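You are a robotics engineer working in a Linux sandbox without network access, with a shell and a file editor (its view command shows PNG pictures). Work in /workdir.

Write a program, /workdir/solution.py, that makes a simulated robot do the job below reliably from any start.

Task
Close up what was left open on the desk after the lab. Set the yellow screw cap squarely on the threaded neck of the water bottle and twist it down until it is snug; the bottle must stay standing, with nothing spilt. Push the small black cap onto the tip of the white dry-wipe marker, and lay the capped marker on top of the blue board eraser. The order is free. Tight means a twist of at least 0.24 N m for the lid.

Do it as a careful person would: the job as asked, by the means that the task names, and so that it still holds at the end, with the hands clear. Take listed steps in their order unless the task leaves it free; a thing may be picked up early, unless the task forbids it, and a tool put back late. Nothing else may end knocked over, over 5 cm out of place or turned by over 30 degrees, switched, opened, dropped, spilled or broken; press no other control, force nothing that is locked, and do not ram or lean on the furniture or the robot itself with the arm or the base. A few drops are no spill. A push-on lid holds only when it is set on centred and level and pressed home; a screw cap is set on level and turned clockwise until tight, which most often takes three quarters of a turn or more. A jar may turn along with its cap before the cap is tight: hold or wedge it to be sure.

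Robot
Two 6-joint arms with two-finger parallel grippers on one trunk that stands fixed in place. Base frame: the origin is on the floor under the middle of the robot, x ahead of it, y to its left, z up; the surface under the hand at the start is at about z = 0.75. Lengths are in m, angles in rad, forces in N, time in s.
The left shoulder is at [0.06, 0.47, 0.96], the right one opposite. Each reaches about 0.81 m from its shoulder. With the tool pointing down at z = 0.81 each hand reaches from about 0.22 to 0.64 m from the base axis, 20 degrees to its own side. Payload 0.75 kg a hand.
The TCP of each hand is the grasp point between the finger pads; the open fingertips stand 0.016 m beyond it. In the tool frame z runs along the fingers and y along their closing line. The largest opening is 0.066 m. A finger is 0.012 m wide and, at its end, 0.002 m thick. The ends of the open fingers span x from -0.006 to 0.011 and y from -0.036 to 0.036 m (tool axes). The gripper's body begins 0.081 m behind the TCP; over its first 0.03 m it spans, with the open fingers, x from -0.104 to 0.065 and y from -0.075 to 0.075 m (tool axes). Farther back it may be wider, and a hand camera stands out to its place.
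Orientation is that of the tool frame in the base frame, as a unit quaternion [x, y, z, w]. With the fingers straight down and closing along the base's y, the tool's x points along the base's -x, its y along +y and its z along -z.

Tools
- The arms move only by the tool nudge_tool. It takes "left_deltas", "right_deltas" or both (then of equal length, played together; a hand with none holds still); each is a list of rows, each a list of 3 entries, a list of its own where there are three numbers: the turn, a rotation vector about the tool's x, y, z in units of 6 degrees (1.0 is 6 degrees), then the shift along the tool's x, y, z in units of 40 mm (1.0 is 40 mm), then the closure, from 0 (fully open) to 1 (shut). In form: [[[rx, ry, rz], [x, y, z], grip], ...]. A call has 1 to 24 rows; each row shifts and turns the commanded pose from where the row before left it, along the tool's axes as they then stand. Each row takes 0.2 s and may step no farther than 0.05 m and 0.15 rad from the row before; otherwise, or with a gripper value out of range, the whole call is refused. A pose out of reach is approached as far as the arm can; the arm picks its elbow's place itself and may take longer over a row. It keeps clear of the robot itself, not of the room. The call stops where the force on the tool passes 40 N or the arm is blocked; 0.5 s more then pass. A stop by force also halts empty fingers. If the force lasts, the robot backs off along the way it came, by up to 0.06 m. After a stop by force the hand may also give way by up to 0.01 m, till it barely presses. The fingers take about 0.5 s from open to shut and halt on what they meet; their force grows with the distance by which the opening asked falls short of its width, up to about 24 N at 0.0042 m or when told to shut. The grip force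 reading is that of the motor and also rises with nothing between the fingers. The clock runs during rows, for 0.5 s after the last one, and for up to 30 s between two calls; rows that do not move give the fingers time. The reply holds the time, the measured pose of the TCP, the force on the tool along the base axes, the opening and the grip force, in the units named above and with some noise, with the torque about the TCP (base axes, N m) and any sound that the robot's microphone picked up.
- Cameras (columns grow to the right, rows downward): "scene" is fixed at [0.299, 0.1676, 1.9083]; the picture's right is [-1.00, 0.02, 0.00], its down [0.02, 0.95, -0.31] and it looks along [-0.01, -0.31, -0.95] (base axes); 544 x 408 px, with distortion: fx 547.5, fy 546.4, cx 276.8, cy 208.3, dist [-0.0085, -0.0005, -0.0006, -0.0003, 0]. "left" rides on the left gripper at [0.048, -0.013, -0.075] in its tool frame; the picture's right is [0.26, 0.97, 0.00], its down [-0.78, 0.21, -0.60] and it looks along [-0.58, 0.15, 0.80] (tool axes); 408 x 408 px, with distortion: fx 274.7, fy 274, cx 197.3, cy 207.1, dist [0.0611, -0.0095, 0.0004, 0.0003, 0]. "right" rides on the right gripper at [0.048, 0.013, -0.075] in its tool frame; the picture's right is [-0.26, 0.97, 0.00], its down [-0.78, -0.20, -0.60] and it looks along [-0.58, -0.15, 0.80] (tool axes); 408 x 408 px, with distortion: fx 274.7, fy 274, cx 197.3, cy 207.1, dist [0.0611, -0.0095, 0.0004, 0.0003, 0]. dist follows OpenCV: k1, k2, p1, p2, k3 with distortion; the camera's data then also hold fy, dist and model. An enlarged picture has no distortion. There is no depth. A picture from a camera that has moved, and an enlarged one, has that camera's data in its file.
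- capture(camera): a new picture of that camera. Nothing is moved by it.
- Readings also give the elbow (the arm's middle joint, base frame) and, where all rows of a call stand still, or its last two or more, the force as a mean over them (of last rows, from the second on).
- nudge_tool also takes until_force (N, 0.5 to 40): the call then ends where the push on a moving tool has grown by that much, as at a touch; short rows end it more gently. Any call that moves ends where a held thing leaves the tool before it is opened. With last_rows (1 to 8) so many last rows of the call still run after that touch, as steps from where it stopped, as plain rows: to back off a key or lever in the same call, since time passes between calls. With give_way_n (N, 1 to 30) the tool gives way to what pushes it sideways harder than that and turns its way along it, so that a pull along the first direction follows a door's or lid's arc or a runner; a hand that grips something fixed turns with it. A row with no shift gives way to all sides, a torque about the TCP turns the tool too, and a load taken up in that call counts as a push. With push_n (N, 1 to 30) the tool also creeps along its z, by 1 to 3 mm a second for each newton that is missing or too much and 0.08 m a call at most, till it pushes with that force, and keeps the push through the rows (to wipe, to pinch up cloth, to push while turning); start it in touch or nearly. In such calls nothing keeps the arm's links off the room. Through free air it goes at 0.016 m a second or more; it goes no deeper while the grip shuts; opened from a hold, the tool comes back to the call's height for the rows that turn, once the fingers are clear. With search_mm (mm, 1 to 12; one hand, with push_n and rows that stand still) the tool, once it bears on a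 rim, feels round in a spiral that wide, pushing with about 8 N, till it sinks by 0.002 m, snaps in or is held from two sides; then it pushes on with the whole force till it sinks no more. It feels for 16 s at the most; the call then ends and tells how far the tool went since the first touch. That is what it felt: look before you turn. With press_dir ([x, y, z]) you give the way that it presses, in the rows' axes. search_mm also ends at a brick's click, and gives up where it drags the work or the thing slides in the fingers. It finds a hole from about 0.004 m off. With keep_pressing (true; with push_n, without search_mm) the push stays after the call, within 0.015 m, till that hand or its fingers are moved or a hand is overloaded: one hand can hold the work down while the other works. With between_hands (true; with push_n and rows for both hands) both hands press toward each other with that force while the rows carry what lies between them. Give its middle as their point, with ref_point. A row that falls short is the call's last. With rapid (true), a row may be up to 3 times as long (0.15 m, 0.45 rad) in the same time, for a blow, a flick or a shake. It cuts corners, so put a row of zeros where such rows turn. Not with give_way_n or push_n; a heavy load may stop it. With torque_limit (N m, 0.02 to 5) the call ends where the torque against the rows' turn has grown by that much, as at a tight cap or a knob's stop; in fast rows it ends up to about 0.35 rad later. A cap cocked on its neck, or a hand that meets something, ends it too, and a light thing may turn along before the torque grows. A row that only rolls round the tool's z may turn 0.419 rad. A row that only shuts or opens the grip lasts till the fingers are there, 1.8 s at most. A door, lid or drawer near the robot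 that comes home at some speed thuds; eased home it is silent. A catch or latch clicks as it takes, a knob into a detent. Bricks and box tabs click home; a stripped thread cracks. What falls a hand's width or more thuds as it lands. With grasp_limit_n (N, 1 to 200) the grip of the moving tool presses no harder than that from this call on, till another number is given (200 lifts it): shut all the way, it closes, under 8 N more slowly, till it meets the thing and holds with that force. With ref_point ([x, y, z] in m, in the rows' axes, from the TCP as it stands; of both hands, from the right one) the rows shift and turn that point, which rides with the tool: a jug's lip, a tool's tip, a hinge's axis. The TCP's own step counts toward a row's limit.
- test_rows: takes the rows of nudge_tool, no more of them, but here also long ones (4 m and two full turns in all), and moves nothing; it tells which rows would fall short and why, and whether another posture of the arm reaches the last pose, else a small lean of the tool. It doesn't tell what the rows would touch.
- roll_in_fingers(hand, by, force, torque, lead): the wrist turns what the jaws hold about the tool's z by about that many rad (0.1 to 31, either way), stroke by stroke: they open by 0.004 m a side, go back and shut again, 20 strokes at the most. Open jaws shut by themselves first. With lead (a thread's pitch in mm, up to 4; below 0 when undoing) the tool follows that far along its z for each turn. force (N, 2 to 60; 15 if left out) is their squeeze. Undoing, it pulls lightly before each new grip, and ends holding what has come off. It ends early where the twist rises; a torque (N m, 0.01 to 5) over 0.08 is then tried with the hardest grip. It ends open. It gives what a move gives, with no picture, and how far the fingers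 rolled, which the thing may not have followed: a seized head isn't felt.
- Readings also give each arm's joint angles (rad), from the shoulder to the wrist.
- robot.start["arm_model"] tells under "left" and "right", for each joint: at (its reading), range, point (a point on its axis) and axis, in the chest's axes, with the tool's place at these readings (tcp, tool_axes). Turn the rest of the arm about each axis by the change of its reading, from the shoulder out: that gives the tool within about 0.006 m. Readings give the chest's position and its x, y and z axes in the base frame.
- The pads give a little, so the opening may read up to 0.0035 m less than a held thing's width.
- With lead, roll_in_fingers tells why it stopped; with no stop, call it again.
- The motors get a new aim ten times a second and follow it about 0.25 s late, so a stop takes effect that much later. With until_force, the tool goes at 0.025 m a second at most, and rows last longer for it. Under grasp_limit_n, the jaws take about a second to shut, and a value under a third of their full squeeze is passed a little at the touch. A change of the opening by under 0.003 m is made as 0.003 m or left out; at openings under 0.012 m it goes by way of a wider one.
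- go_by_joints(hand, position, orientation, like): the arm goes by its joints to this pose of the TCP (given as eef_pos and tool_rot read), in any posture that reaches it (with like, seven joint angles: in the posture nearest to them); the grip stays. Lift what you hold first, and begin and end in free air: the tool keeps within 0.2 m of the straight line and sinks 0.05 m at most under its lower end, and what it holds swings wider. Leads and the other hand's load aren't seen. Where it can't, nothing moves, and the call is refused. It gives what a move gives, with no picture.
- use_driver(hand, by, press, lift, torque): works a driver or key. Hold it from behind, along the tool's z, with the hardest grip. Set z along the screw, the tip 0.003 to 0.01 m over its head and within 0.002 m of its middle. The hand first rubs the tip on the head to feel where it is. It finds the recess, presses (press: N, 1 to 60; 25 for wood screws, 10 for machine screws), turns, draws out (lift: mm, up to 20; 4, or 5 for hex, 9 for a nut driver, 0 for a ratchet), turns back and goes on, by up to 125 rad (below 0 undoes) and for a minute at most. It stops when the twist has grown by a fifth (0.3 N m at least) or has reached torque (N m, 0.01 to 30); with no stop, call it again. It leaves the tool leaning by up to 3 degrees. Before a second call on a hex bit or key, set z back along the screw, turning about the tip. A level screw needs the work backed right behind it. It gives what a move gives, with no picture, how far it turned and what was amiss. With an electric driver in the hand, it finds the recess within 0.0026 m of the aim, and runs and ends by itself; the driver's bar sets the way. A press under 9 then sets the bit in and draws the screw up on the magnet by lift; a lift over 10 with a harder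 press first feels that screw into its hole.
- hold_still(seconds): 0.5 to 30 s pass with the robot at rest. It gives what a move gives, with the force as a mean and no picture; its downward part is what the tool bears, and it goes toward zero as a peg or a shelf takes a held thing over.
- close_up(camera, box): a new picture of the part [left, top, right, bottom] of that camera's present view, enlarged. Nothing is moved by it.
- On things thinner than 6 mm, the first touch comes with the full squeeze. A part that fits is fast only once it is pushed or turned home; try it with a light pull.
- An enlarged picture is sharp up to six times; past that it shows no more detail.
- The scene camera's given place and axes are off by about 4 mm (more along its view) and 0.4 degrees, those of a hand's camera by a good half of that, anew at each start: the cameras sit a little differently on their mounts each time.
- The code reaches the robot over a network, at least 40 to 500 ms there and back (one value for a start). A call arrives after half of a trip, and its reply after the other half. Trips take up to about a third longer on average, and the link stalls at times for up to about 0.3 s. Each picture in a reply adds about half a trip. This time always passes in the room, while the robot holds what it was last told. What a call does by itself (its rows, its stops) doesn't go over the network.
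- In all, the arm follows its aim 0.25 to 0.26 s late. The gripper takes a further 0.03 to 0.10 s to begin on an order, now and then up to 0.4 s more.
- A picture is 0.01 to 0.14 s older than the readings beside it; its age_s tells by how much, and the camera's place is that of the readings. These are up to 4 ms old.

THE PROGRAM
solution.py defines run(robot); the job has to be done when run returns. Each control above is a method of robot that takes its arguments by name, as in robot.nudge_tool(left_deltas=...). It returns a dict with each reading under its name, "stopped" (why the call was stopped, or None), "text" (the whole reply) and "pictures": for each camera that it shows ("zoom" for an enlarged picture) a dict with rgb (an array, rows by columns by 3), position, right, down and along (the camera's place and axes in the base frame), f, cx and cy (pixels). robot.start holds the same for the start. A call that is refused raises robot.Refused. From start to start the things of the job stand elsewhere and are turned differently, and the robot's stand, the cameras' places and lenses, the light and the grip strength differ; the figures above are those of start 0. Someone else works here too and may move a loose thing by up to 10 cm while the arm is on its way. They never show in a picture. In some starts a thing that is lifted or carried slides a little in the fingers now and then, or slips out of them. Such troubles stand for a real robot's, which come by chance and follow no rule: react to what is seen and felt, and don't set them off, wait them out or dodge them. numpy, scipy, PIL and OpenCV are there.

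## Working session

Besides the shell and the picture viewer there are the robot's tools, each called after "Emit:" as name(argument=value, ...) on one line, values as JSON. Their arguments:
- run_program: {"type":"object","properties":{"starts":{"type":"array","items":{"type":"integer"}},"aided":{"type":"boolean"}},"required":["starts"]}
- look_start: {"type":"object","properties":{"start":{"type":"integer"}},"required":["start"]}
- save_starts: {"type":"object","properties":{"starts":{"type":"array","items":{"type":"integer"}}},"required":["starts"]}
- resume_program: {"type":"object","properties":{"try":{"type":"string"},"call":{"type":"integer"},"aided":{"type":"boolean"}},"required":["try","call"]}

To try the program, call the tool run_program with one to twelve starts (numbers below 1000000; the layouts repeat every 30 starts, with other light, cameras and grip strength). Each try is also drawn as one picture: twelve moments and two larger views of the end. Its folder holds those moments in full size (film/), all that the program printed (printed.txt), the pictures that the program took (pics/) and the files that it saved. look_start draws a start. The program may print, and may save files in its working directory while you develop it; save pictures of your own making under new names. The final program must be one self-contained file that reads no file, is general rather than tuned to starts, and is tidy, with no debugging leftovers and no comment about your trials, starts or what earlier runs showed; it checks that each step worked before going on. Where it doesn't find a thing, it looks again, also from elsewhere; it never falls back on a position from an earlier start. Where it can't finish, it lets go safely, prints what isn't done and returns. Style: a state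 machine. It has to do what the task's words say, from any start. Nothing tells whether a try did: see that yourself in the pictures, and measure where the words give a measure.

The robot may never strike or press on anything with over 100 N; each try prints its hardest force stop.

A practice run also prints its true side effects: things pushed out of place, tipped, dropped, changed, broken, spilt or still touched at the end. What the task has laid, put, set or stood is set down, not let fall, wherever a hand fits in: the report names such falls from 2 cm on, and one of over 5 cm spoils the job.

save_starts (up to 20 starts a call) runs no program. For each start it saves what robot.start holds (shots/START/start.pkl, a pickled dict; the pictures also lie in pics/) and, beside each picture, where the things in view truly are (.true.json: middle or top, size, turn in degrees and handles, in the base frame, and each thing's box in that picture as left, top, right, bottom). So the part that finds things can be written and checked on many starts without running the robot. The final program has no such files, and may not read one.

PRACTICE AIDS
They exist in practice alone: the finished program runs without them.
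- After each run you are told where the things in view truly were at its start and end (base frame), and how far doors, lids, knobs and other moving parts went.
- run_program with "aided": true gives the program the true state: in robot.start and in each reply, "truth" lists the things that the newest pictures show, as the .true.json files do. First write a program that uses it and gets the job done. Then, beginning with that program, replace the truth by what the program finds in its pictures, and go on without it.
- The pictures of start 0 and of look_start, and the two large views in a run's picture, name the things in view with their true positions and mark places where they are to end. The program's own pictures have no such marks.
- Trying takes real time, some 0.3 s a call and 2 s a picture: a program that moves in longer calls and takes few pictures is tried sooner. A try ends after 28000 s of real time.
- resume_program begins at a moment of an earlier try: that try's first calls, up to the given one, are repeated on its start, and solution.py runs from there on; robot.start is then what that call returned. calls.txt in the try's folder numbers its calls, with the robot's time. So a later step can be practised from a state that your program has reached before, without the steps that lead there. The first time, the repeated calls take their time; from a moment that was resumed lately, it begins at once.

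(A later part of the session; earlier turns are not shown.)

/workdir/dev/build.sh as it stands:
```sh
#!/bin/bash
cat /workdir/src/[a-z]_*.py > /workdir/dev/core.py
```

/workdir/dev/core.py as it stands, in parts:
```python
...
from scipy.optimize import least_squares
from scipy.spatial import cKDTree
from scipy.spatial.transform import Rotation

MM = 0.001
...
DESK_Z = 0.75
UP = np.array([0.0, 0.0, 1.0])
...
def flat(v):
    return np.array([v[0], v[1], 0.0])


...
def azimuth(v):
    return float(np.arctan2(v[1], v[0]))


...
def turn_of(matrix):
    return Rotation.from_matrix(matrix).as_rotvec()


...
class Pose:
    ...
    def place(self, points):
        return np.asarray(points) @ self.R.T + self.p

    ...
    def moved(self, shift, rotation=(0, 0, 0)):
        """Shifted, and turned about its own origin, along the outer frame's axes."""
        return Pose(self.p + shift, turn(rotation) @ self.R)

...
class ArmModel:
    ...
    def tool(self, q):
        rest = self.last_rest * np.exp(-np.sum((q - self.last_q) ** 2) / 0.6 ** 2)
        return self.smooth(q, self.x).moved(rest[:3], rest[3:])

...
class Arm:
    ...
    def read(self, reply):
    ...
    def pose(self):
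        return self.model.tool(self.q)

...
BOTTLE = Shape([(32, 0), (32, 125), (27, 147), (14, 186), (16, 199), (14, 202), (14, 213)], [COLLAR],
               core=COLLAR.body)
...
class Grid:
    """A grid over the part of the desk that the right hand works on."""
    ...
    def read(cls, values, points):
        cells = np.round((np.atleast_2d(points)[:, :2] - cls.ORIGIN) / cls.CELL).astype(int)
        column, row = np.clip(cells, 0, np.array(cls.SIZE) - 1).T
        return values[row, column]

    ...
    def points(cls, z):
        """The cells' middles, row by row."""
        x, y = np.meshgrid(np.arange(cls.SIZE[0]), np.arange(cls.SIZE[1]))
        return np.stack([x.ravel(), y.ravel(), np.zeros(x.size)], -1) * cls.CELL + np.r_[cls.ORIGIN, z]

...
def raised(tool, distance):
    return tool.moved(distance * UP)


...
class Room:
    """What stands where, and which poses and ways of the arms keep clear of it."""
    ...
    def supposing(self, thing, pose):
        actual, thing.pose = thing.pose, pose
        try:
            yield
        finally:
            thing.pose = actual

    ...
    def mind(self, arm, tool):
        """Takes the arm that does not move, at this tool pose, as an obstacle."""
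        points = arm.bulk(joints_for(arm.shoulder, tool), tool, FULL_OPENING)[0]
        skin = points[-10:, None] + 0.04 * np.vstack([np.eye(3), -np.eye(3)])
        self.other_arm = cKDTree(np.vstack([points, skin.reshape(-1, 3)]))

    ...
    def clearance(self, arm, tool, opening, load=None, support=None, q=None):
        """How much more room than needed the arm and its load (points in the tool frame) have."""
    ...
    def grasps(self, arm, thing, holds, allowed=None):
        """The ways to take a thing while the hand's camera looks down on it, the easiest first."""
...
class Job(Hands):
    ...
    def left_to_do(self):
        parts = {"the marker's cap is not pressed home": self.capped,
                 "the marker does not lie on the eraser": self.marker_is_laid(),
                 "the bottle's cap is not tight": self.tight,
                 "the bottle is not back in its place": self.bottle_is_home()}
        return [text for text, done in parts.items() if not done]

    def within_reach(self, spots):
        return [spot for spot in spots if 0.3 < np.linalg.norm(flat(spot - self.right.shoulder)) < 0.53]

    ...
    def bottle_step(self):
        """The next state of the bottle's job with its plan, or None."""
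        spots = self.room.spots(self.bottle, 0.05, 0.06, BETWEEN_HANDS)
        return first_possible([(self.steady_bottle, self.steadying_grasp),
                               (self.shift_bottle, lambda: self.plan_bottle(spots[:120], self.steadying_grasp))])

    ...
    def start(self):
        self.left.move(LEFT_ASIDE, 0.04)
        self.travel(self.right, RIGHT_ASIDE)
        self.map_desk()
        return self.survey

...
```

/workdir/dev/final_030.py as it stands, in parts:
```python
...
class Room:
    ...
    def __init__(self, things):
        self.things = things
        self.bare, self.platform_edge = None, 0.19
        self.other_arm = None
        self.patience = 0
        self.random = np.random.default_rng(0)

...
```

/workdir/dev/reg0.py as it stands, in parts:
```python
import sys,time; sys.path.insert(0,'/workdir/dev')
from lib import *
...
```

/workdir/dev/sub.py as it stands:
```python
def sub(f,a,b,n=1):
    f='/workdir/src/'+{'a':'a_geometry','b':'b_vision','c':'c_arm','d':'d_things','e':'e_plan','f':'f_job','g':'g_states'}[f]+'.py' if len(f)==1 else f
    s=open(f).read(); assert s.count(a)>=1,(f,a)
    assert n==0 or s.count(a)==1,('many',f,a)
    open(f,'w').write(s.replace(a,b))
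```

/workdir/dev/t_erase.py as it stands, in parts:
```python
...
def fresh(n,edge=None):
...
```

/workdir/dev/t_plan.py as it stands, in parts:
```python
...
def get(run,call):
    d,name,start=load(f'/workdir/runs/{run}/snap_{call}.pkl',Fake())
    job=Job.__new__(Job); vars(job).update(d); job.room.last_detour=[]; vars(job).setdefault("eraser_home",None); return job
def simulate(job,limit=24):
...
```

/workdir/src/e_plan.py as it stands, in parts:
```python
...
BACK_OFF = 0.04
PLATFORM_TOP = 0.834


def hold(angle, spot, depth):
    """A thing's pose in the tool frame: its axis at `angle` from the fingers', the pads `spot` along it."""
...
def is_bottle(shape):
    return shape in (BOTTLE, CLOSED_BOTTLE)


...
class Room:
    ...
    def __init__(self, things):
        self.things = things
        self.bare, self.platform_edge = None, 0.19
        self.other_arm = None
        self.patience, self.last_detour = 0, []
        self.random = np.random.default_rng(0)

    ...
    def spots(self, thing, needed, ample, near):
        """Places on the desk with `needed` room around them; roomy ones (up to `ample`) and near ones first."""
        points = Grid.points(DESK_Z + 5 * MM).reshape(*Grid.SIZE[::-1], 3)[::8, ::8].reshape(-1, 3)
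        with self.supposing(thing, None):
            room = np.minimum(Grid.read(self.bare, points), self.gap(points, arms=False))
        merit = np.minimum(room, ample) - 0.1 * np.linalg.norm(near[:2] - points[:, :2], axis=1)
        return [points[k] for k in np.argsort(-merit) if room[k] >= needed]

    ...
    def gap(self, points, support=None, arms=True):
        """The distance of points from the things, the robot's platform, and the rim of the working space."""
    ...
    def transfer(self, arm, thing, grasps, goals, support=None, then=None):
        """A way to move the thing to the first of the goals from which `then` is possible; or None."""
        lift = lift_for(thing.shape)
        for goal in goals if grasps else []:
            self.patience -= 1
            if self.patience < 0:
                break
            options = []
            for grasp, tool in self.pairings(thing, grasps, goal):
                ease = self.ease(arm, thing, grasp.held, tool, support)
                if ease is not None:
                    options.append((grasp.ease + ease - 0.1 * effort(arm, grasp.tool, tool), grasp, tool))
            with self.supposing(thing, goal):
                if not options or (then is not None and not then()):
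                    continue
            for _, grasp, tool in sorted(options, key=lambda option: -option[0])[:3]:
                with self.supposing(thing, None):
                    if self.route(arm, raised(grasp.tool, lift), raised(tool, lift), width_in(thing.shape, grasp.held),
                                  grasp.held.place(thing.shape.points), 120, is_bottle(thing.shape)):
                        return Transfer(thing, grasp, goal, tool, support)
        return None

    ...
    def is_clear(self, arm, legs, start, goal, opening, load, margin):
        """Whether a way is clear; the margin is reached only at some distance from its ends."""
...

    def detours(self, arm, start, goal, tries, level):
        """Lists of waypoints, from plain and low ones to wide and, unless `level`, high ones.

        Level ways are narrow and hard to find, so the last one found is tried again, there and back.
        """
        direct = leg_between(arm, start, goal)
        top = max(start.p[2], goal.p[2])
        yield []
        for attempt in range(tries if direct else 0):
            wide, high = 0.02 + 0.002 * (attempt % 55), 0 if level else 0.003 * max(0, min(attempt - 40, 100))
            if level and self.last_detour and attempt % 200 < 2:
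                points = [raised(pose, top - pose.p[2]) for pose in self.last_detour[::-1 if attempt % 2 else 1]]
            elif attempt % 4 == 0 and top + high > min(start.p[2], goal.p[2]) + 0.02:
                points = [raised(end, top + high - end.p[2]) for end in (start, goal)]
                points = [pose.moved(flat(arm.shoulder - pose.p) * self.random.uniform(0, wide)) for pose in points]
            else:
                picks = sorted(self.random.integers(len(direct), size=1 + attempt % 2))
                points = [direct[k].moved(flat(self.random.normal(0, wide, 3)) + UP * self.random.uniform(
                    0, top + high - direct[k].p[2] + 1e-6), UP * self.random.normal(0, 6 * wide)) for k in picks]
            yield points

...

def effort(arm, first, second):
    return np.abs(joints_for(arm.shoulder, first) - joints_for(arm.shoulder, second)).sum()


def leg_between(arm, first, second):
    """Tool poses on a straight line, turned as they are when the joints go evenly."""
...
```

```bash
cd /workdir/dev && grep -n "^==\|TURN\|believed\|no room\|found \|platform" ../runs/047_start513/out.txt | sed -n '/shift_bottle call 250/,$p' | cut -c1-140 | head -70; cat t_plan.py; cat t_erase.py
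```

```text
130:== shift_bottle call 250 t 323.9 real 532
176:      believed [ 234.73 -432.19  856.5 ]
177:TURN believed 0.2 true yaw -81.0 True
180:decide: there is no room to go on
181:== recover call 300 t 398.8 real 687
182:== survey call 300 t 398.8 real 687
187:      platform 0.1859074146647777
188:      found bottle [ 236.04 -432.99  856.5 ] tilt 0.0 az 0
189:      found eraser [ 387.64 -251.16  764.  ] tilt 0.0 az 0
190:      found screw cap [ 244.8 -305.8  756.5] tilt 0.0 az 0
191:      found marker [ 400.92 -243.92  786.5 ] tilt 90.0 az 36
192:      found marker cap None
196:decide: there is no room to go on
197:== recover call 312 t 457.0 real 805
198:== survey call 312 t 457.0 real 805
203:      platform 0.18586385704591518
204:      found bottle [ 236.01 -433.23  856.5 ] tilt 0.0 az 0
205:      found eraser [ 387.55 -251.1   764.  ] tilt 0.0 az 0
206:      found screw cap [ 244.58 -305.66  756.5 ] tilt 0.0 az 0
207:      found marker [ 400.85 -243.96  786.5 ] tilt 90.0 az 36
208:      found marker cap None
212:== shift_bottle call 323 t 515.9 real 930
258:      believed [ 294.45 -373.51  856.5 ]
259:TURN believed 0.2 true yaw -81.0 True
262:== shift_bottle call 381 t 602.0 real 1095
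302:      believed [ 251.16 -431.92  856.5 ]
303:TURN believed -0.1 true yaw -82.0 True
306:decide: there is no room to go on
307:== recover call 433 t 678.6 real 1237
308:== survey call 433 t 678.6 real 1237
313:      platform 0.18585981896632692
314:      found bottle [ 251.73 -433.04  856.5 ] tilt 0.0 az 0
315:      found eraser [ 387.58 -251.12  764.  ] tilt 0.0 az 0
316:      found screw cap [ 244.79 -305.86  756.5 ] tilt 0.0 az 0
317:      found marker [ 400.84 -243.92  786.5 ] tilt 90.0 az 36
318:      found marker cap None
322:decide: there is no room to go on
323:== recover call 445 t 736.1 real 1346
324:== survey call 445 t 736.1 real 1346
329:      platform 0.18589205536180808
330:      found bottle [ 252.   -432.66  856.5 ] tilt 0.0 az 0
331:      found eraser [ 387.58 -251.13  764.  ] tilt 0.0 az 0
332:      found screw cap [ 245.3  -305.87  756.5 ] tilt 0.0 az 0
333:      found marker [ 400.87 -243.93  786.5 ] tilt 90.0 az 36
334:      found marker cap None
338:== shift_bottle call 456 t 794.1 real 1463
378:      believed [ 295.49 -375.14  856.5 ]
379:TURN believed -0.2 true yaw -82.0 True
382:== shift_bottle call 513 t 879.9 real 1640
452:      believed [ 475.64 -304.    856.5 ]
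453:TURN believed -0.4 true yaw -82.0 True
456:== shift_bottle call 581 t 967.7 real 1809
610:      believed [379.06 -96.49 856.5 ]
611:TURN believed -0.4 true yaw -86.0 True
614:== steady_bottle call 714 t 1090.8 real 2059
628:== set_lid_on call 737 t 1114.8 real 2098
647:== screw_lid call 781 t 1167.4 real 2228
650:== shift_bottle call 825 t 1234.2 real 2359
798:      believed [ 294.39 -374.27  859.  ]
799:TURN believed -0.6 true yaw -84.0 True
802:== survey call 952 t 1338.2 real 2540
807:      platform 0.1858095923050975
808:      found bottle [ 294.98 -374.11  859.  ] tilt 0.0 az 0
809:      found eraser [ 387.51 -251.1   764.  ] tilt 0.0 az 0
810:      found screw cap None
811:      found marker [ 400.87 -243.91  786.5 ] tilt 90.0 az 36
812:      found marker cap None
813:== finish call 961 t 1356.5 real 2561
814:== end call 962 t 1364.1 real 2566
import sys,glob,re,time,io
from h import *
from multiprocessing import Pool
class Fake:
    class Refused(Exception): pass
def get(run,call):
    d,name,start=load(f'/workdir/runs/{run}/snap_{call}.pkl',Fake())
    job=Job.__new__(Job); vars(job).update(d); job.room.last_detour=[]; vars(job).setdefault("eraser_home",None); return job
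def simulate(job,limit=24):
    seq=[]
    for i in range(limit):
        if not job.left_to_do(): return True,seq
        try: st=job.decide().__name__
        except Setback as e:
            seq.append('DEAD')
            if job.dead_ends>MOST_DEAD_ENDS: return False,seq
            job.dead_ends=max(job.dead_ends,MOST_DEAD_ENDS); continue
        p=job.plan
        if isinstance(p,Transfer):
            if p.thing is job.bottle: job.home=job.home or p.thing.pose
            if p.thing is job.eraser: job.eraser_home=job.eraser_home or p.thing.pose
            seq.append(st+':'+p.thing.name.replace('screw cap','lid').replace('marker cap','cap')); p.thing.pose=p.goal
        else:
            seq.append(st)
            if st in('set_cap_on','press_cap'): job.cap.pose=None; job.marker.shape=CAPPED_MARKER; job.capped=True
            if st=='steady_bottle': job.home=job.home or job.bottle.pose; job.lid.pose=None; job.bottle.shape=CLOSED_BOTTLE; job.tight=True
    return False,seq
def snaps(run,state):
    return [int(m) for m in re.findall(r'== %s call (\d+)'%state,open(f'/workdir/runs/{run}/out.txt').read())]
def case(a):
    run,state,seed=a; rng=np.random.default_rng(seed)
    job=get(run,snaps(run,state)[0]); job.left.q=job.left.model.joints(LEFT_ASIDE)
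    t=job.lid if state=='steady_bottle' else job.cap if state=='set_cap_on' else job.marker
    base=(job.bottle if t is job.lid else job.marker if t is job.cap else job.eraser).pose.p; o=t.pose.p
    for k in range(1000):
        spot=o+rng.uniform(0.1,1)*(base-o)+rng.normal(0,0.04,3); kind=rng.integers(3) if t is not job.marker else 2
        pose=[standing(spot,rng.uniform(0,7)),reversed_pose(t.shape,standing(spot)),lying(t.shape,spot,rng.uniform(0,7))][kind]
        t.pose=None
        if job.room.gap(pose.place(t.shape.points),arms=False).min()>0.001 and Grid.read(job.room.bare,pose.p)[0]>0.01: break
    t.pose=pose; t0=time.time()
    with job.room.supposing(t,None): near=sorted((round(o.gap(pose.place(t.shape.points)).min()*1e3),o.name) for o in job.room.placed())[:2]
    ok,seq=simulate(job)
    return f'{"ok  " if ok else "FAIL"} {run} {seed} {t.name} {["up","down","lying"][kind]} {t.middle[:2].round(3) if t.pose is not None and not ok else ""} {near} {time.time()-t0:.0f}s '+' '.join(seq)
if __name__=='__main__':
    if sys.argv[1]=='one':
        t0=time.time(); print(simulate(get(sys.argv[2],int(sys.argv[3]))),time.time()-t0)
    else:
        runs=[d.split('/')[-1] for d in sorted(glob.glob('/workdir/runs/03[12]*')) if d.split('start')[1] not in('79','45')]
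        n=int(sys.argv[2])
        with Pool(int(sys.argv[3])) as p:
            for r in p.imap(case,[(runs[k%len(runs)],sys.argv[1],k) for k in range(n)]): print(r,flush=True)
import sys,json
from t_plan import *
def layout(n):
    T={}
    for f in glob.glob(f'/workdir/shots/{n}/pics/*.true.json'):
        j=json.load(open(f)); j=j if isinstance(j,list) else j.get('things',j.get('truth'))
        for t in j: T[t['name']]=t
    return T
BASE=('035_start79',)
def fresh(n,edge=None):
    run='031_start33'; T=open(f'/workdir/runs/{run}/out.txt').read()
    call=int(re.findall(r'== \w+ call (\d+)',T)[2]); job=get(run,call); job.left.q=job.left.model.joints(LEFT_ASIDE)
    L=layout(n); sh=[0.035,-0.035] if n%30==5 else [0,0]
    def c(name,default): return np.r_[L[name]['centre'][:2] if name in L else np.add(default,sh),DESK_Z]
    job.bottle.pose=standing(c('water bottle',[0,0])); job.lid.pose=standing(c('lid',[0.24,-0.311]))
    job.cap.pose=standing(c('marker cap',[0.383,-0.128]),job.cap.pose and azimuth(job.cap.pose.R[:,0]))
    job.marker.pose=job.marker.pose.moved(flat(c('dry-wipe marker',[0.541,-0.073])-job.marker.middle))
    job.eraser.pose=standing(c('board eraser',[0,0]),L['board eraser']['yaw']*DEG)
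    job.room.platform_edge=edge or 0.184
    return job
def move_eraser(job,rng):
    e=job.eraser; old=e.pose; e.pose=None
    pts=np.array([[x,y,z] for x in np.linspace(-.055,.055,12) for y in np.linspace(-.0225,.0225,5) for z in(0.003,0.025)])
    for k in range(300):
        pose=Pose(old.p+rng.uniform(0.04,0.1)*heading(rng.uniform(0,7)),rot_z(rng.uniform(-15,15)*DEG)@old.R)
        way=np.vstack([old.toward(pose,s).place(pts) for s in(0.33,0.66,1)])
        if min(t.gap(way).min() for t in job.room.placed())>0.005 and Grid.read(job.room.bare,pose.place(pts)).min()>0 and pose.place(pts)[:,0].min()>0.19: e.pose=pose; return
    e.pose=old
def run_case(a):
    n,seed=a; rng=np.random.default_rng(seed); job=fresh(n,rng.normal(0.184,0.002)); t0=time.time()
    k=int(rng.choice([0,0,0,1,2,3,4])); ok,seq=simulate(job,k) if k else (False,[])
    if job.marker_is_laid(): return f'skip {n} {seed}'
    move_eraser(job,rng); e=job.eraser.pose
    near=[(round(job.eraser.gap(o.pose.place(o.shape.points)).min()*1e3),o.name) for o in job.room.placed() if o is not job.eraser]
    ok,seq2=simulate(job)
    return f'{"ok  " if ok else "FAIL"} {n} {seed} {e.p[:2].round(3).tolist()} {azimuth(e.R[:,0])/DEG:.0f} {sorted(near)[:2]} {time.time()-t0:.0f}s '+' '.join(seq+['|']+seq2)
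if __name__=='__main__':
    if sys.argv[1]=='309':
        job=fresh(9); job.eraser.pose=standing(np.array([0.302,-0.271,DESK_Z]),166*DEG); print(simulate(job))
    else:
        seeds=range(int(sys.argv[1]),int(sys.argv[2])) if ',' not in sys.argv[1] else [int(s) for s in sys.argv[1].split(',') if s]
        with Pool(2) as p:
            for r in p.imap(run_case,[(k%30,k) for k in seeds]): print(r,flush=True)
```

```bash
cd /workdir/dev && nproc && sed -n '/^class Grid/,/^def /p' ../src/d_things.py | head -50; cat > t_level.py <<'E'
from t_plan import *
def one(a):
    call,seed=a
    job=get('047_start513',call); job.room.random=np.random.default_rng(seed); job.room.mind(job.left,job.left.pose); job.room.patience=PATIENCE
    n=[0,0]; r0=Room.route
    def route(s,*a,**k):
        r=r0(s,*a,**k); n[0]+=1; n[1]+=r is not None; return r
    Room.route=route
    t0=time.time(); st=job.bottle_step(); Room.route=r0
    return call,seed,st and (st[0].__name__,st[1].goal.p.round(3)),n,'%.0fs'%(time.time()-t0)
if __name__=='__main__':
    with Pool(2) as p:
        for r in p.imap(one,[(c,s) for c in (250,312,445) for s in range(2)]): print(r,flush=True)
E
timeout 550 python t_level.py
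```

```text
2
class Grid:
    """A grid over the part of the desk that the right hand works on."""

    CELL, ORIGIN, SIZE = 2 * MM, np.array([0.14, -0.56]), (290, 360)
    TO_METRES = np.array([[CELL, 0, ORIGIN[0]], [0, CELL, ORIGIN[1]], [0, 0, 1]])

    @classmethod
    def votes(cls, views, colour, z):
        """For each cell at this height, the share of the views that see the colour there."""
        total, weight = 0.0, 0.2
        for view in views:
            layers = np.dstack([np.clip(colour(view.rgb, view.wood), 0, 1) * ~view.hidden, ~view.hidden])
            seen = cv2.warpPerspective(layers.astype(np.float32), view.homography(z) @ cls.TO_METRES, cls.SIZE,
                                       flags=cv2.INTER_LINEAR | cv2.WARP_INVERSE_MAP)
            total, weight = total + seen[..., 0], weight + seen[..., 1]
        return total / weight

    @classmethod
    def read(cls, values, points):
        cells = np.round((np.atleast_2d(points)[:, :2] - cls.ORIGIN) / cls.CELL).astype(int)
        column, row = np.clip(cells, 0, np.array(cls.SIZE) - 1).T
        return values[row, column]

    @classmethod
    def points(cls, z):
        """The cells' middles, row by row."""
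        x, y = np.meshgrid(np.arange(cls.SIZE[0]), np.arange(cls.SIZE[1]))
        return np.stack([x.ravel(), y.ravel(), np.zeros(x.size)], -1) * cls.CELL + np.r_[cls.ORIGIN, z]

    @classmethod
    def peaks(cls, votes, length, width, hole=0, count=3):
        """The best places and angles for a patch of this size (mm); round if it has no length."""
        span = int(max(length, width) / 2 * MM / cls.CELL) + 8
        x, y = np.meshgrid(*[np.arange(-span, span + 1) * cls.CELL / MM] * 2)
        angles = np.arange(0, np.pi, np.pi / 24) if length else [0.0]
        scores = []
        for a in angles:
            u, v = np.abs(x * np.cos(a) + y * np.sin(a)), np.abs(y * np.cos(a) - x * np.sin(a))
            out = np.maximum(u - length / 2, v - width / 2) if length else np.hypot(x, y) - width / 2
            inside, around = (out < 0) & (np.hypot(x, y) >= hole / 2), (out > 4) & (out < 11)
            scores.append(cv2.filter2D(votes, -1, inside / inside.sum() - around / around.sum()))
        best, which = np.max(scores, 0), np.argmax(scores, 0)
        for _ in range(count):
            row, column = np.unravel_index(best.argmax(), best.shape)
            if best[row, column] < 0.15:
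                return
            yield best[row, column], cls.ORIGIN + cls.CELL * np.array([column, row]), angles[which[row, column]]
            cv2.circle(best, (int(column), int(row)), span, 0, -1)


(250, 0, None, [150, 0], '57s')
(250, 1, None, [150, 0], '57s')
(312, 0, None, [141, 0], '54s')
(312, 1, None, [141, 0], '54s')
(445, 0, None, [141, 0], '52s')
(445, 1, None, [141, 0], '52s')
```

```bash
cd /workdir/dev && cat > t_map.py <<'E'
from t_plan import *
job=get('047_start513',250); room=job.room; arm=job.right; room.mind(job.left,job.left.pose)
gs=room.grasps(arm,job.bottle,[NECK_HOLD]); b=job.bottle.pose
print([ (round(azimuth(g.tool.R[:,1])/DEG),round(g.ease,2)) for g in gs])
pts=Grid.points(DESK_Z).reshape(*Grid.SIZE[::-1],3)[::4,::4]
tiles=[]
job.bottle.pose=None
for g in gs[:3]:
    load=g.held.place(BOTTLE.points); t=raised(g.tool,0.009); t0=time.time()
    c=np.array([[room.clearance(arm,t.moved(p-b.p),0.03,load) for p in row] for row in pts]); print(time.time()-t0)
    im=np.zeros(c.shape+(3,),np.uint8); im[c<-0.5]=(60,60,60); im[(c>-0.5)&(c<0)]=(0,0,200); im[c>=0]=(0,160,220); im[c>0.002]=(0,220,220); im[c>0.008]=(0,200,0)
    im=cv2.resize(im,None,fx=6,fy=6,interpolation=cv2.INTER_NEAREST)
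    def px(p): return tuple(int(v) for v in (p[:2]-Grid.ORIGIN)/Grid.CELL*1.5+3)
    cv2.circle(im,px(b.p),6,(255,255,255),-1); cv2.circle(im,px(BETWEEN_HANDS),6,(255,0,0),-1)
    tiles.append(im[::-1])
cv2.imwrite('o.png',np.hstack(tiles))
E
python t_map.py
```

```text
[(105, np.float64(2.8)), (120, np.float64(2.8)), (90, np.float64(2.79)), (135, np.float64(2.79)), (75, np.float64(2.78)), (150, np.float64(2.78)), (60, np.float64(2.77)), (165, np.float64(2.77)), (45, np.float64(2.77)), (180, np.float64(2.76)), (30, np.float64(2.76)), (-165, np.float64(2.76)), (15, np.float64(2.75)), (-150, np.float64(2.75)), (0, np.float64(2.74)), (-135, np.float64(2.74)), (-15, np.float64(2.73)), (-120, np.float64(2.73)), (-30, np.float64(2.73)), (-105, np.float64(2.73)), (-45, np.float64(2.72)), (-90, np.float64(2.72))]
1.800844430923462
1.7640459537506104
1.7819299697875977
```

View /workdir/dev/o.png

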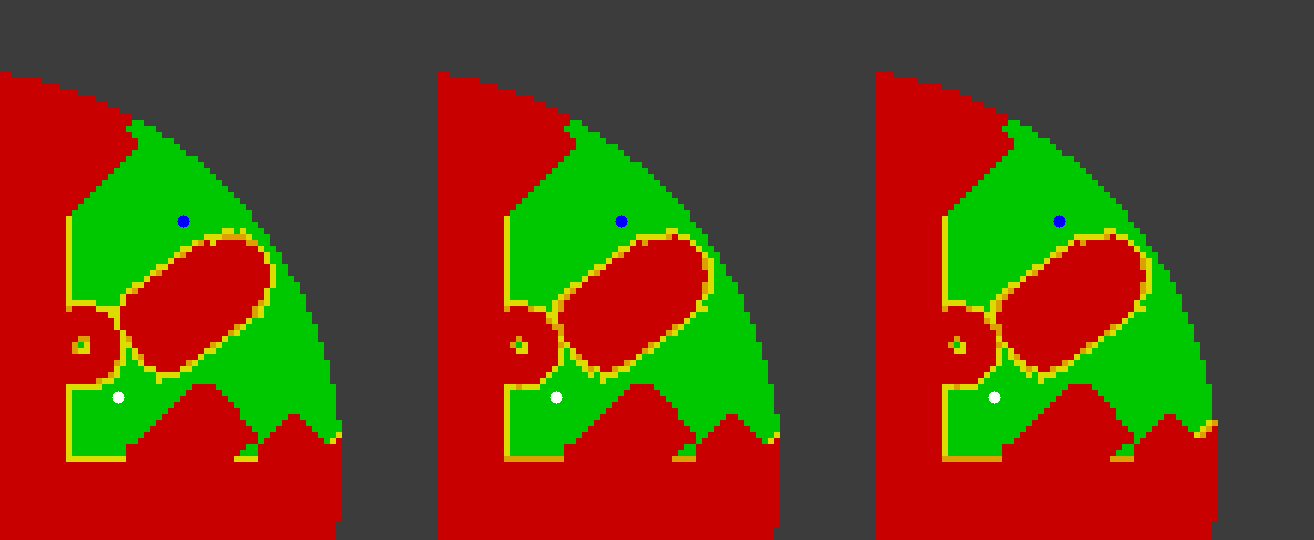

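```bash
cd /workdir && cp src_bak_046/* src/ && grep -n "^import\|^from" src/*.py src/header.txt && grep -n "Grid.points\|last_detour\|\.route(" src/*.py && cd dev && python - <<'E'
from sub import sub
sub('a',"from scipy.spatial import cKDTree\n","from scipy.sparse.csgraph import dijkstra\nfrom scipy.spatial import cKDTree\n")
sub('d','''    def points(cls, z):
        """The cells' middles, row by row."""
        x, y = np.meshgrid(np.arange(cls.SIZE[0]), np.arange(cls.SIZE[1]))
''','''    def points(cls, z, every=1):
        """The cells' middles, row by row."""
        x, y = np.meshgrid(np.arange(0, cls.SIZE[0], every), np.arange(0, cls.SIZE[1], every))
''')
sub('e',"Grid.points(DESK_Z + 5 * MM).reshape(*Grid.SIZE[::-1], 3)[::8, ::8].reshape(-1, 3)","Grid.points(DESK_Z + 5 * MM, 8)")
sub('e',"        self.patience, self.last_detour = 0, []\n","        self.patience = 0\n")
sub('e',"PLATFORM_TOP = 0.834\n","PLATFORM_TOP = 0.834\nLONGEST_REACH = 0.53\nWIDE_MARGIN, NARROW_MARGIN = 8 * MM, 2 * MM\n")
sub('g',"self.right.shoulder)) < 0.53]","self.right.shoulder)) < LONGEST_REACH]")
sub('e',"grasp.held.place(thing.shape.points), 120, is_bottle(thing.shape)):","grasp.held.place(thing.shape.points), is_bottle(thing.shape), narrow=False):")
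s=open('/workdir/src/e_plan.py').read()
a=s.index("    def detours(self"); b=s.index("def effort(")
s=s[:a]+'''    def detours(self, arm, start, goal, narrow):
        """Lists of waypoints, from plain and low ones to wide and high ones, each with the margin to keep."""
        direct = leg_between(arm, start, goal)
        top, tries = max(start.p[2], goal.p[2]), 800 if narrow else 120
        yield [], WIDE_MARGIN
        for attempt in range(tries if direct else 0):
            wide, high = 0.02 + 0.002 * (attempt % 55), 0.003 * max(0, min(attempt - 40, 100))
            if attempt % 4 == 0 and top + high > min(start.p[2], goal.p[2]) + 0.02:
                points = [raised(end, top + high - end.p[2]) for end in (start, goal)]
                points = [pose.moved(flat(arm.shoulder - pose.p) * self.random.uniform(0, wide)) for pose in points]
            else:
                picks = sorted(self.random.integers(len(direct), size=1 + attempt % 2))
                points = [direct[k].moved(flat(self.random.normal(0, wide, 3)) + UP * self.random.uniform(
                    0, top + high - direct[k].p[2] + 1e-6), UP * self.random.normal(0, 6 * wide)) for k in picks]
            yield points, WIDE_MARGIN if attempt < 200 else NARROW_MARGIN

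    def bottle_track(self, arm, ends, margin):
        """The corners of a short track for the bottle over the bare desk, along the middle of narrow passes."""
        points = Grid.points(DESK_Z, 2)
        beside = np.min([self.gap(points + height * UP, arms=False) for height in (0.01, 0.037)], 0)
        room = np.min([beside - BOTTLE.radius - 5 * MM - margin, Grid.read(self.bare, points),
                       LONGEST_REACH - np.linalg.norm((points - arm.shoulder)[:, :2], axis=1)], 0)
        points, room = points[room > 0, :2], room[room > 0]
        tree = cKDTree(points)
        steps = tree.sparse_distance_matrix(tree, 5 * Grid.CELL, output_type="coo_matrix")
        steps.data *= 1 + 0.015 / (room[steps.col] + MM)
        first, last = tree.query(np.array(ends)[:, :2])[1]
        onward, track = dijkstra(steps, indices=last, return_predecessors=True)[1], [first]
        while onward[track[-1]] >= 0:
            track.append(onward[track[-1]])
        return cv2.approxPolyDP(points[track].astype(np.float32), 2 * MM, False)[1:-1, 0]

    def level_detours(self, arm, start, goal, load, narrow):
        """Lists of waypoints that neither lift nor turn the bottle, each with the margin to keep."""
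        ends = [pose.place(load.mean(0)) for pose in (start, goal)]
        for margin in np.linspace(WIDE_MARGIN, NARROW_MARGIN, 3 if narrow else 1):
            yield [], margin
            yield [start.moved(flat(corner) - flat(ends[0])) for corner in self.bottle_track(arm, ends, margin)], margin

    def route(self, arm, start, goal, opening, load=None, level=False, narrow=True):
        """A clear way between two tool poses as a list of legs, or None. A narrow way is the last choice."""
        for points, margin in (self.level_detours(arm, start, goal, load, narrow) if level
                               else self.detours(arm, start, goal, narrow)):
            stops = [start, *points, goal]
            legs = [leg_between(arm, first, second) for first, second in zip(stops, stops[1:])]
            if all(legs) and self.is_clear(arm, legs, start, goal, opening, load, margin):
                return legs
        return None


'''+s[b:]
open('/workdir/src/e_plan.py','w').write(s)
E
bash build.sh; python lint.py; timeout 500 python t_level.py
```

```text
src/a_geometry.py:1:import copy
src/a_geometry.py:2:from collections import namedtuple
src/a_geometry.py:3:from contextlib import contextmanager, suppress
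src/a_geometry.py:4:from functools import lru_cache
src/a_geometry.py:6:import cv2
src/a_geometry.py:7:import numpy as np
src/a_geometry.py:8:from scipy.optimize import least_squares
src/a_geometry.py:9:from scipy.spatial import cKDTree
src/a_geometry.py:10:from scipy.spatial.transform import Rotation
src/e_plan.py:75:        self.patience, self.last_detour = 0, []
src/e_plan.py:125:            bare |= (thing.gap(Grid.points(DESK_Z + 5 * MM)) < 0.012).reshape(bare.shape)
src/e_plan.py:131:        points = Grid.points(DESK_Z + 5 * MM).reshape(*Grid.SIZE[::-1], 3)[::8, ::8].reshape(-1, 3)
src/e_plan.py:228:                    if self.route(arm, raised(grasp.tool, lift), raised(tool, lift), width_in(thing.shape, grasp.held),
src/e_plan.py:264:            if level and self.last_detour and attempt % 200 < 2:
src/e_plan.py:265:                points = [raised(pose, top - pose.p[2]) for pose in self.last_detour[::-1 if attempt % 2 else 1]]
src/e_plan.py:281:                self.last_detour = points if level else self.last_detour
src/f_job.py:124:        legs = self.room.route(arm, arm.pose, goal, arm.opening, load, level=level)
once: ['__matmul__', 'data']
never read: ['data']
beside_clip {'eye'}
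is_yellow {'wood'}
is_blue {'wood'}
(250, 0, ('shift_bottle', array([ 0.38, -0.14,  0.75])), [1, 1], '0s')
(250, 1, ('shift_bottle', array([ 0.38, -0.14,  0.75])), [1, 1], '0s')
(312, 0, ('shift_bottle', array([ 0.38, -0.14,  0.75])), [1, 1], '0s')
(312, 1, ('shift_bottle', array([ 0.38, -0.14,  0.75])), [1, 1], '0s')
(445, 0, ('shift_bottle', array([ 0.38, -0.14,  0.75])), [1, 1], '0s')
(445, 1, ('shift_bottle', array([ 0.38, -0.14,  0.75])), [1, 1], '0s')
```

```bash
cd /workdir/dev && cat > t_tracks.py <<'E'
from t_erase import *
def one(n):
    job=fresh(n); rng=np.random.default_rng(n); room=job.room; arm=job.right
    im=np.zeros((360,290,3),np.uint8); im[room.bare>0]=(90,120,150); out=[]; t0=time.time(); seq=[]
    for i in range(24):
        if not job.left_to_do(): break
        keep=job.bottle.pose,job.bottle.shape
        ok,s=simulate(job,1); seq+=s
        if s and s[0].startswith('shift_bottle'):
            p=job.plan; load=p.grasp.held.place(job.bottle.shape.points)
            with room.supposing(job.bottle,None):
                fails=0
                for k in range(8):
                    d=flat(rng.normal(0,1.5e-3,3)) if k else np.zeros(3)
                    legs=room.route(arm,raised(p.grasp.tool,0.009).moved(d),raised(p.tool,0.009),0.03,load,level=True)
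                    fails+=legs is None
                    if k==0: poses=[p.grasp.tool]+[q for l in legs for q in l]; nl=len(legs)
                g=room.gap(Grid.points(DESK_Z+0.01),arms=False).reshape(360,290); im[g<=0]=(200,80,0)
            xy=np.array([q.place(load.mean(0))[:2] for q in poses])
            yaw=max(abs(turn_of(q.R@poses[0].R.T)).max() for q in poses)/DEG
            out.append('%d legs %d poses %.0f mm turn %.1f fails %d'%(nl,len(poses),np.linalg.norm(np.diff(xy,axis=0),axis=1).sum()*1e3,yaw,fails))
            cv2.polylines(im,[((xy-Grid.ORIGIN)/Grid.CELL).astype(np.int32)],False,(0,255,0) if not job.tight else (0,0,255),1)
    im=im[::-1][90:330,:260].copy(); cv2.putText(im,str(n),(5,15),0,0.5,(255,255,255))
    return n,not job.left_to_do(),seq.count('DEAD'),len(seq),out,'%.0fs'%(time.time()-t0),im
if __name__=='__main__':
    ims=[]
    with Pool(2) as p:
        for r in p.imap(one,range(30)): print(*r[:-1],flush=True); ims.append(r[-1])
    cv2.imwrite('o.png',np.vstack([np.hstack(ims[k:k+6]) for k in range(0,30,6)]))
E
timeout 570 python t_tracks.py
```

```text
0 True 0 7 ['6 legs 15 poses 279 mm turn 0.0 fails 0', '6 legs 15 poses 278 mm turn 0.0 fails 0'] 2s
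1 True 0 5 [] 1s
2 True 0 7 ['1 legs 11 poses 230 mm turn 0.0 fails 0', '1 legs 11 poses 230 mm turn 0.0 fails 0'] 1s
3 True 0 8 ['16 legs 31 poses 509 mm turn 0.0 fails 0', '7 legs 17 poses 316 mm turn 0.0 fails 0'] 2s
4 True 0 7 ['11 legs 22 poses 407 mm turn 0.0 fails 0', '14 legs 25 poses 406 mm turn 0.0 fails 0'] 2s
5 True 0 7 ['7 legs 14 poses 258 mm turn 0.0 fails 0', '8 legs 15 poses 259 mm turn 0.0 fails 0'] 2s
6 True 0 7 ['8 legs 13 poses 202 mm turn 0.0 fails 0', '6 legs 13 poses 197 mm turn 0.0 fails 0'] 1s
7 True 0 8 ['1 legs 8 poses 153 mm turn 0.0 fails 0', '1 legs 8 poses 153 mm turn 0.0 fails 0'] 1s
8 True 0 7 ['1 legs 12 poses 262 mm turn 0.0 fails 0', '1 legs 12 poses 262 mm turn 0.0 fails 0'] 1s
9 True 0 8 ['1 legs 5 poses 98 mm turn 0.0 fails 0', '1 legs 5 poses 98 mm turn 0.0 fails 0'] 2s
10 True 0 7 ['1 legs 8 poses 152 mm turn 0.0 fails 0', '1 legs 8 poses 152 mm turn 0.0 fails 0'] 2s
11 True 0 8 ['9 legs 18 poses 319 mm turn 0.0 fails 0', '9 legs 18 poses 320 mm turn 0.0 fails 0'] 2s
12 True 0 7 ['7 legs 14 poses 225 mm turn 0.0 fails 0', '7 legs 13 poses 227 mm turn 0.0 fails 0'] 1s
13 True 0 7 ['1 legs 7 poses 136 mm turn 0.0 fails 0', '1 legs 7 poses 136 mm turn 0.0 fails 0'] 1s
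14 True 0 7 ['1 legs 10 poses 217 mm turn 0.0 fails 0', '1 legs 10 poses 217 mm turn 0.0 fails 0'] 1s
15 True 0 7 ['9 legs 17 poses 274 mm turn 0.0 fails 0', '7 legs 15 poses 277 mm turn 0.0 fails 0'] 1s
16 True 0 9 ['1 legs 2 poses 24 mm turn 0.0 fails 0', '1 legs 7 poses 129 mm turn 0.0 fails 0', '1 legs 8 poses 153 mm turn 0.0 fails 0'] 5s
17 True 0 7 ['6 legs 16 poses 294 mm turn 0.0 fails 0', '6 legs 16 poses 291 mm turn 0.0 fails 0'] 1s
18 True 0 8 ['12 legs 22 poses 339 mm turn 0.0 fails 0', '10 legs 21 poses 343 mm turn 0.0 fails 0'] 2s
19 True 0 7 ['1 legs 9 poses 169 mm turn 0.0 fails 0', '1 legs 9 poses 169 mm turn 0.0 fails 0'] 1s
20 True 0 8 ['12 legs 24 poses 389 mm turn 0.0 fails 0', '12 legs 26 poses 394 mm turn 0.0 fails 0'] 2s
21 True 0 8 ['1 legs 8 poses 156 mm turn 0.0 fails 0', '1 legs 8 poses 156 mm turn 0.0 fails 0'] 2s
22 True 0 7 ['11 legs 18 poses 320 mm turn 0.0 fails 0', '8 legs 19 poses 306 mm turn 0.0 fails 0'] 1s
23 True 0 7 ['9 legs 15 poses 254 mm turn 0.0 fails 0', '8 legs 16 poses 268 mm turn 0.0 fails 0'] 1s
24 True 0 7 ['1 legs 8 poses 167 mm turn 0.0 fails 0', '1 legs 8 poses 167 mm turn 0.0 fails 0'] 1s
25 True 0 7 ['5 legs 14 poses 261 mm turn 0.0 fails 0', '6 legs 15 poses 260 mm turn 0.0 fails 0'] 1s
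26 True 0 8 ['1 legs 3 poses 45 mm turn 0.0 fails 0', '1 legs 8 poses 173 mm turn 0.0 fails 0', '1 legs 7 poses 128 mm turn 0.0 fails 0'] 3s
27 True 0 9 ['1 legs 3 poses 27 mm turn 0.0 fails 0', '1 legs 5 poses 86 mm turn 0.0 fails 0', '1 legs 4 poses 71 mm turn 0.0 fails 0'] 2s
28 True 0 7 ['1 legs 14 poses 313 mm turn 0.0 fails 0', '1 legs 14 poses 313 mm turn 0.0 fails 0'] 1s
29 True 0 7 ['8 legs 16 poses 244 mm turn 0.0 fails 0', '8 legs 17 poses 253 mm turn 0.0 fails 0'] 1s
```

View /workdir/dev/o.png

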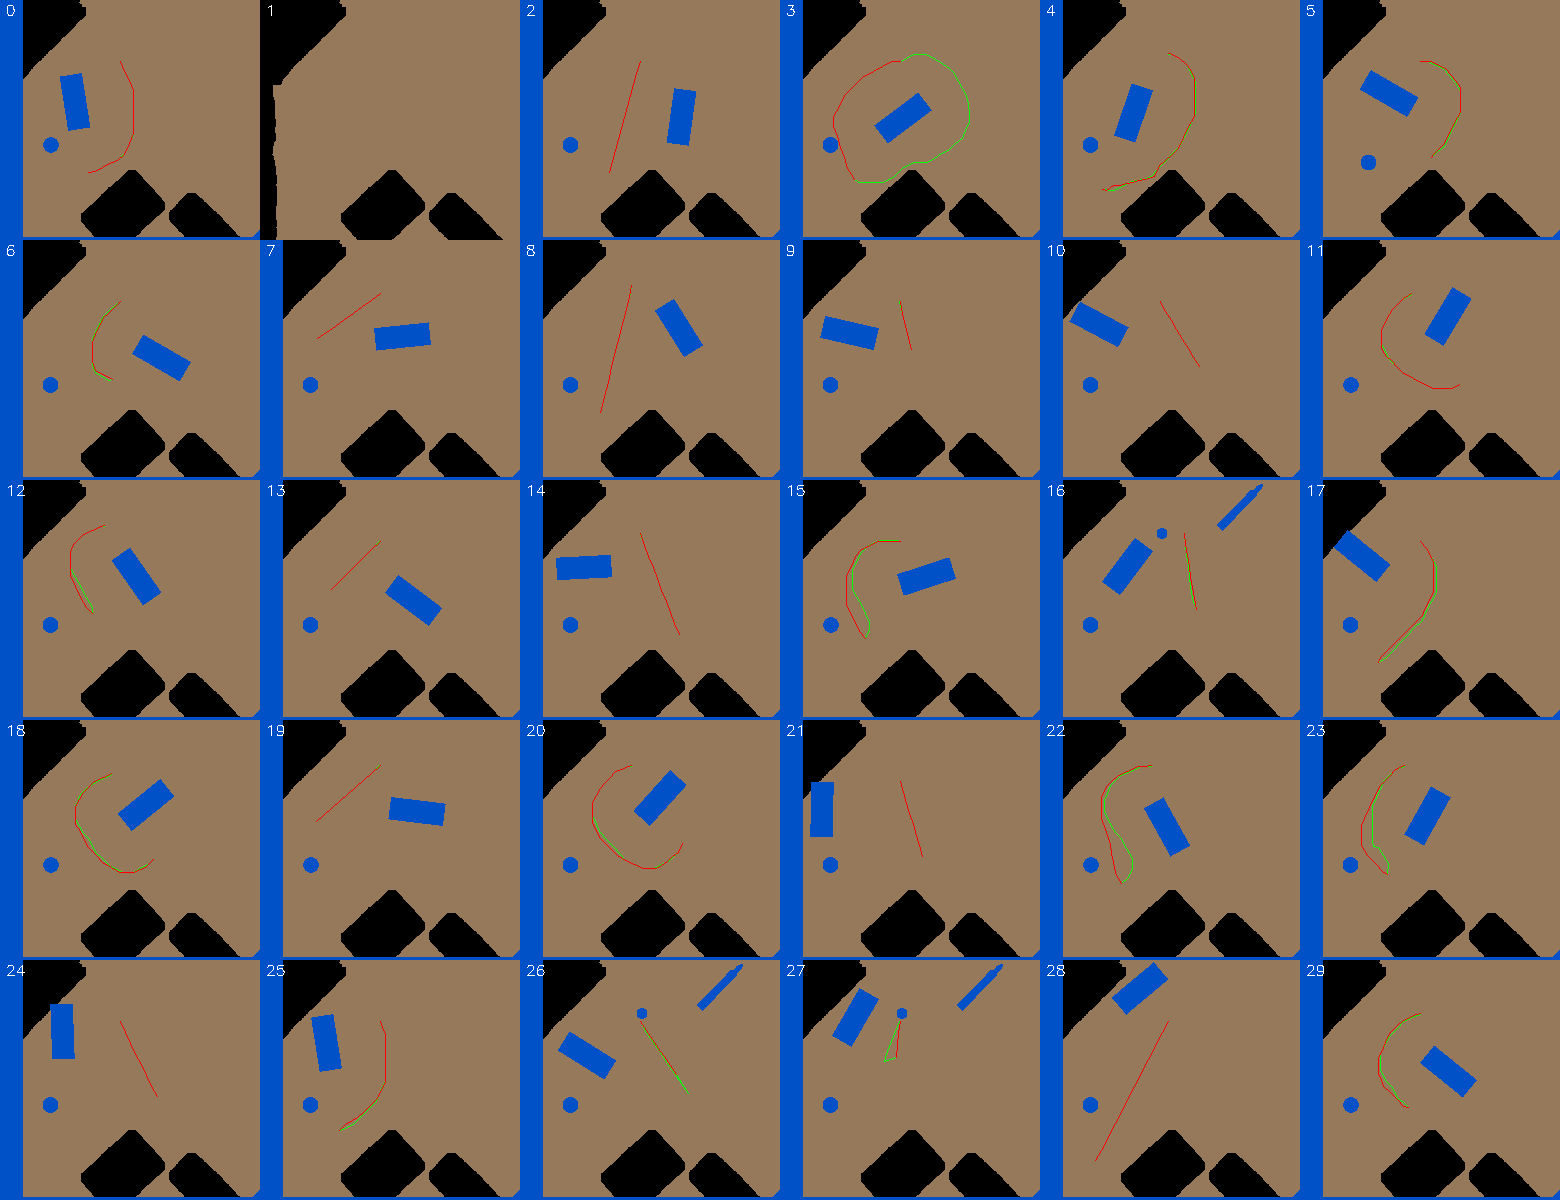

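```bash
cd /workdir/dev && (timeout 560 python t_erase.py 0 300 > mc_new.txt 2>&1; cut -c1-4 mc_new.txt | sort | uniq -c; grep "FAIL\|DEAD\|Error" mc_new.txt | cut -c1-330)
```

```text
      9 FAIL
    260 ok  
     31 skip
FAIL 15 15 [0.371, -0.217] 32 [(32, 'bottle'), (36, 'marker cap')] 67s | lay_down:marker stand_up:marker set_cap_on lay_down:marker lay_on_eraser:marker shift_bottle:bottle DEAD shift_bottle:bottle shift_bottle:bottle DEAD shift_bottle:bottle shift_bottle:bottle DEAD shift_bottle:bottle shift_bottle:bottle DEAD shift_bottle:bott
FAIL 4 34 [0.318, -0.301] 71 [(24, 'bottle'), (32, 'screw cap')] 30s | lay_down:marker stand_up:marker set_cap_on lay_on_eraser:marker DEAD DEAD
FAIL 0 150 [0.362, -0.266] 87 [(18, 'bottle'), (73, 'marker cap')] 139s lay_down:marker stand_up:marker | set_cap_on lay_on_eraser:marker shift_bottle:bottle DEAD shift_bottle:bottle shift_bottle:bottle DEAD shift_bottle:bottle shift_bottle:bottle DEAD shift_bottle:bottle shift_bottle:bottle DEAD shift_bottle:bottle shift_bottle
FAIL 22 202 [0.347, -0.283] -51 [(21, 'bottle'), (62, 'screw cap')] 150s | lay_down:marker stand_up:marker set_cap_on lay_on_eraser:marker shift_bottle:bottle DEAD shift_bottle:bottle shift_bottle:bottle DEAD shift_bottle:bottle shift_bottle:bottle DEAD shift_bottle:bottle shift_bottle:bottle DEAD shift_bottle:bottle shift_bottl
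FAIL 27 237 [0.333, -0.122] 52 [(10, 'marker cap'), (35, 'bottle')] 0s | shift_bottle:bottle steady_bottle shift_bottle:bottle DEAD DEAD
FAIL 0 240 [0.236, -0.213] 100 [(27, 'screw cap'), (76, 'bottle')] 8s | lay_down:marker stand_up:marker set_cap_on DEAD DEAD
FAIL 4 244 [0.318, -0.307] 63 [(19, 'bottle'), (30, 'screw cap')] 27s lay_down:marker | stand_up:marker set_cap_on lay_on_eraser:marker shift_bottle:bottle DEAD DEAD
FAIL 25 295 [0.243, -0.232] 84 [(8, 'screw cap'), (43, 'bottle')] 8s lay_down:marker | stand_up:marker set_cap_on DEAD DEAD
FAIL 27 297 [0.332, -0.136] 60 [(7, 'marker cap'), (8, 'bottle')] 2s shift_bottle:bottle lay_down:marker | shift_bottle:bottle steady_bottle shift_bottle:bottle DEAD DEAD
```

```bash
mkdir -p /tmp/old && cd /tmp/old && cp /workdir/dev/{h,ov,t_plan,t_erase}.py . && sed -i "s#sys.path.insert(0,'/workdir/dev')#sys.path.insert(0,'/tmp/old')#" *.py && cp /workdir/dev/final_044.py core.py && timeout 570 python t_erase.py 237,240,295,297,34,244,15,150,202, | cut -c1-300
```

```text
FAIL 27 237 [0.333, -0.122] 52 [(10, 'marker cap'), (35, 'bottle')] 0s | shift_bottle:bottle steady_bottle shift_bottle:bottle DEAD DEAD
FAIL 0 240 [0.236, -0.213] 100 [(27, 'screw cap'), (76, 'bottle')] 8s | lay_down:marker stand_up:marker set_cap_on DEAD DEAD
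FAIL 25 295 [0.243, -0.232] 84 [(8, 'screw cap'), (43, 'bottle')] 8s lay_down:marker | stand_up:marker set_cap_on DEAD DEAD
FAIL 27 297 [0.332, -0.136] 60 [(7, 'marker cap'), (8, 'bottle')] 1s shift_bottle:bottle lay_down:marker | shift_bottle:bottle steady_bottle shift_bottle:bottle DEAD DEAD
ok   4 34 [0.318, -0.301] 71 [(24, 'bottle'), (32, 'screw cap')] 75s | lay_down:marker stand_up:marker set_cap_on lay_on_eraser:marker shift_bottle:bottle shift_bottle:bottle steady_bottle shift_bottle:bottle shift_bottle:bottle
ok   4 244 [0.318, -0.307] 63 [(19, 'bottle'), (30, 'screw cap')] 175s lay_down:marker | stand_up:marker set_cap_on lay_on_eraser:marker shift_bottle:bottle DEAD shift_bottle:bottle steady_bottle shift_bottle:bottle shift_bottle:bottle
ok   15 15 [0.371, -0.217] 32 [(32, 'bottle'), (36, 'marker cap')] 22s | lay_down:marker stand_up:marker set_cap_on lay_down:marker lay_on_eraser:marker shift_bottle:bottle steady_bottle shift_bottle:bottle
ok   0 150 [0.362, -0.266] 87 [(18, 'bottle'), (73, 'marker cap')] 173s lay_down:marker stand_up:marker | set_cap_on lay_on_eraser:marker shift_bottle:bottle DEAD shift_bottle:bottle shift_bottle:bottle shift_bottle:bottle steady_bottle shift_bottle:bottle
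```

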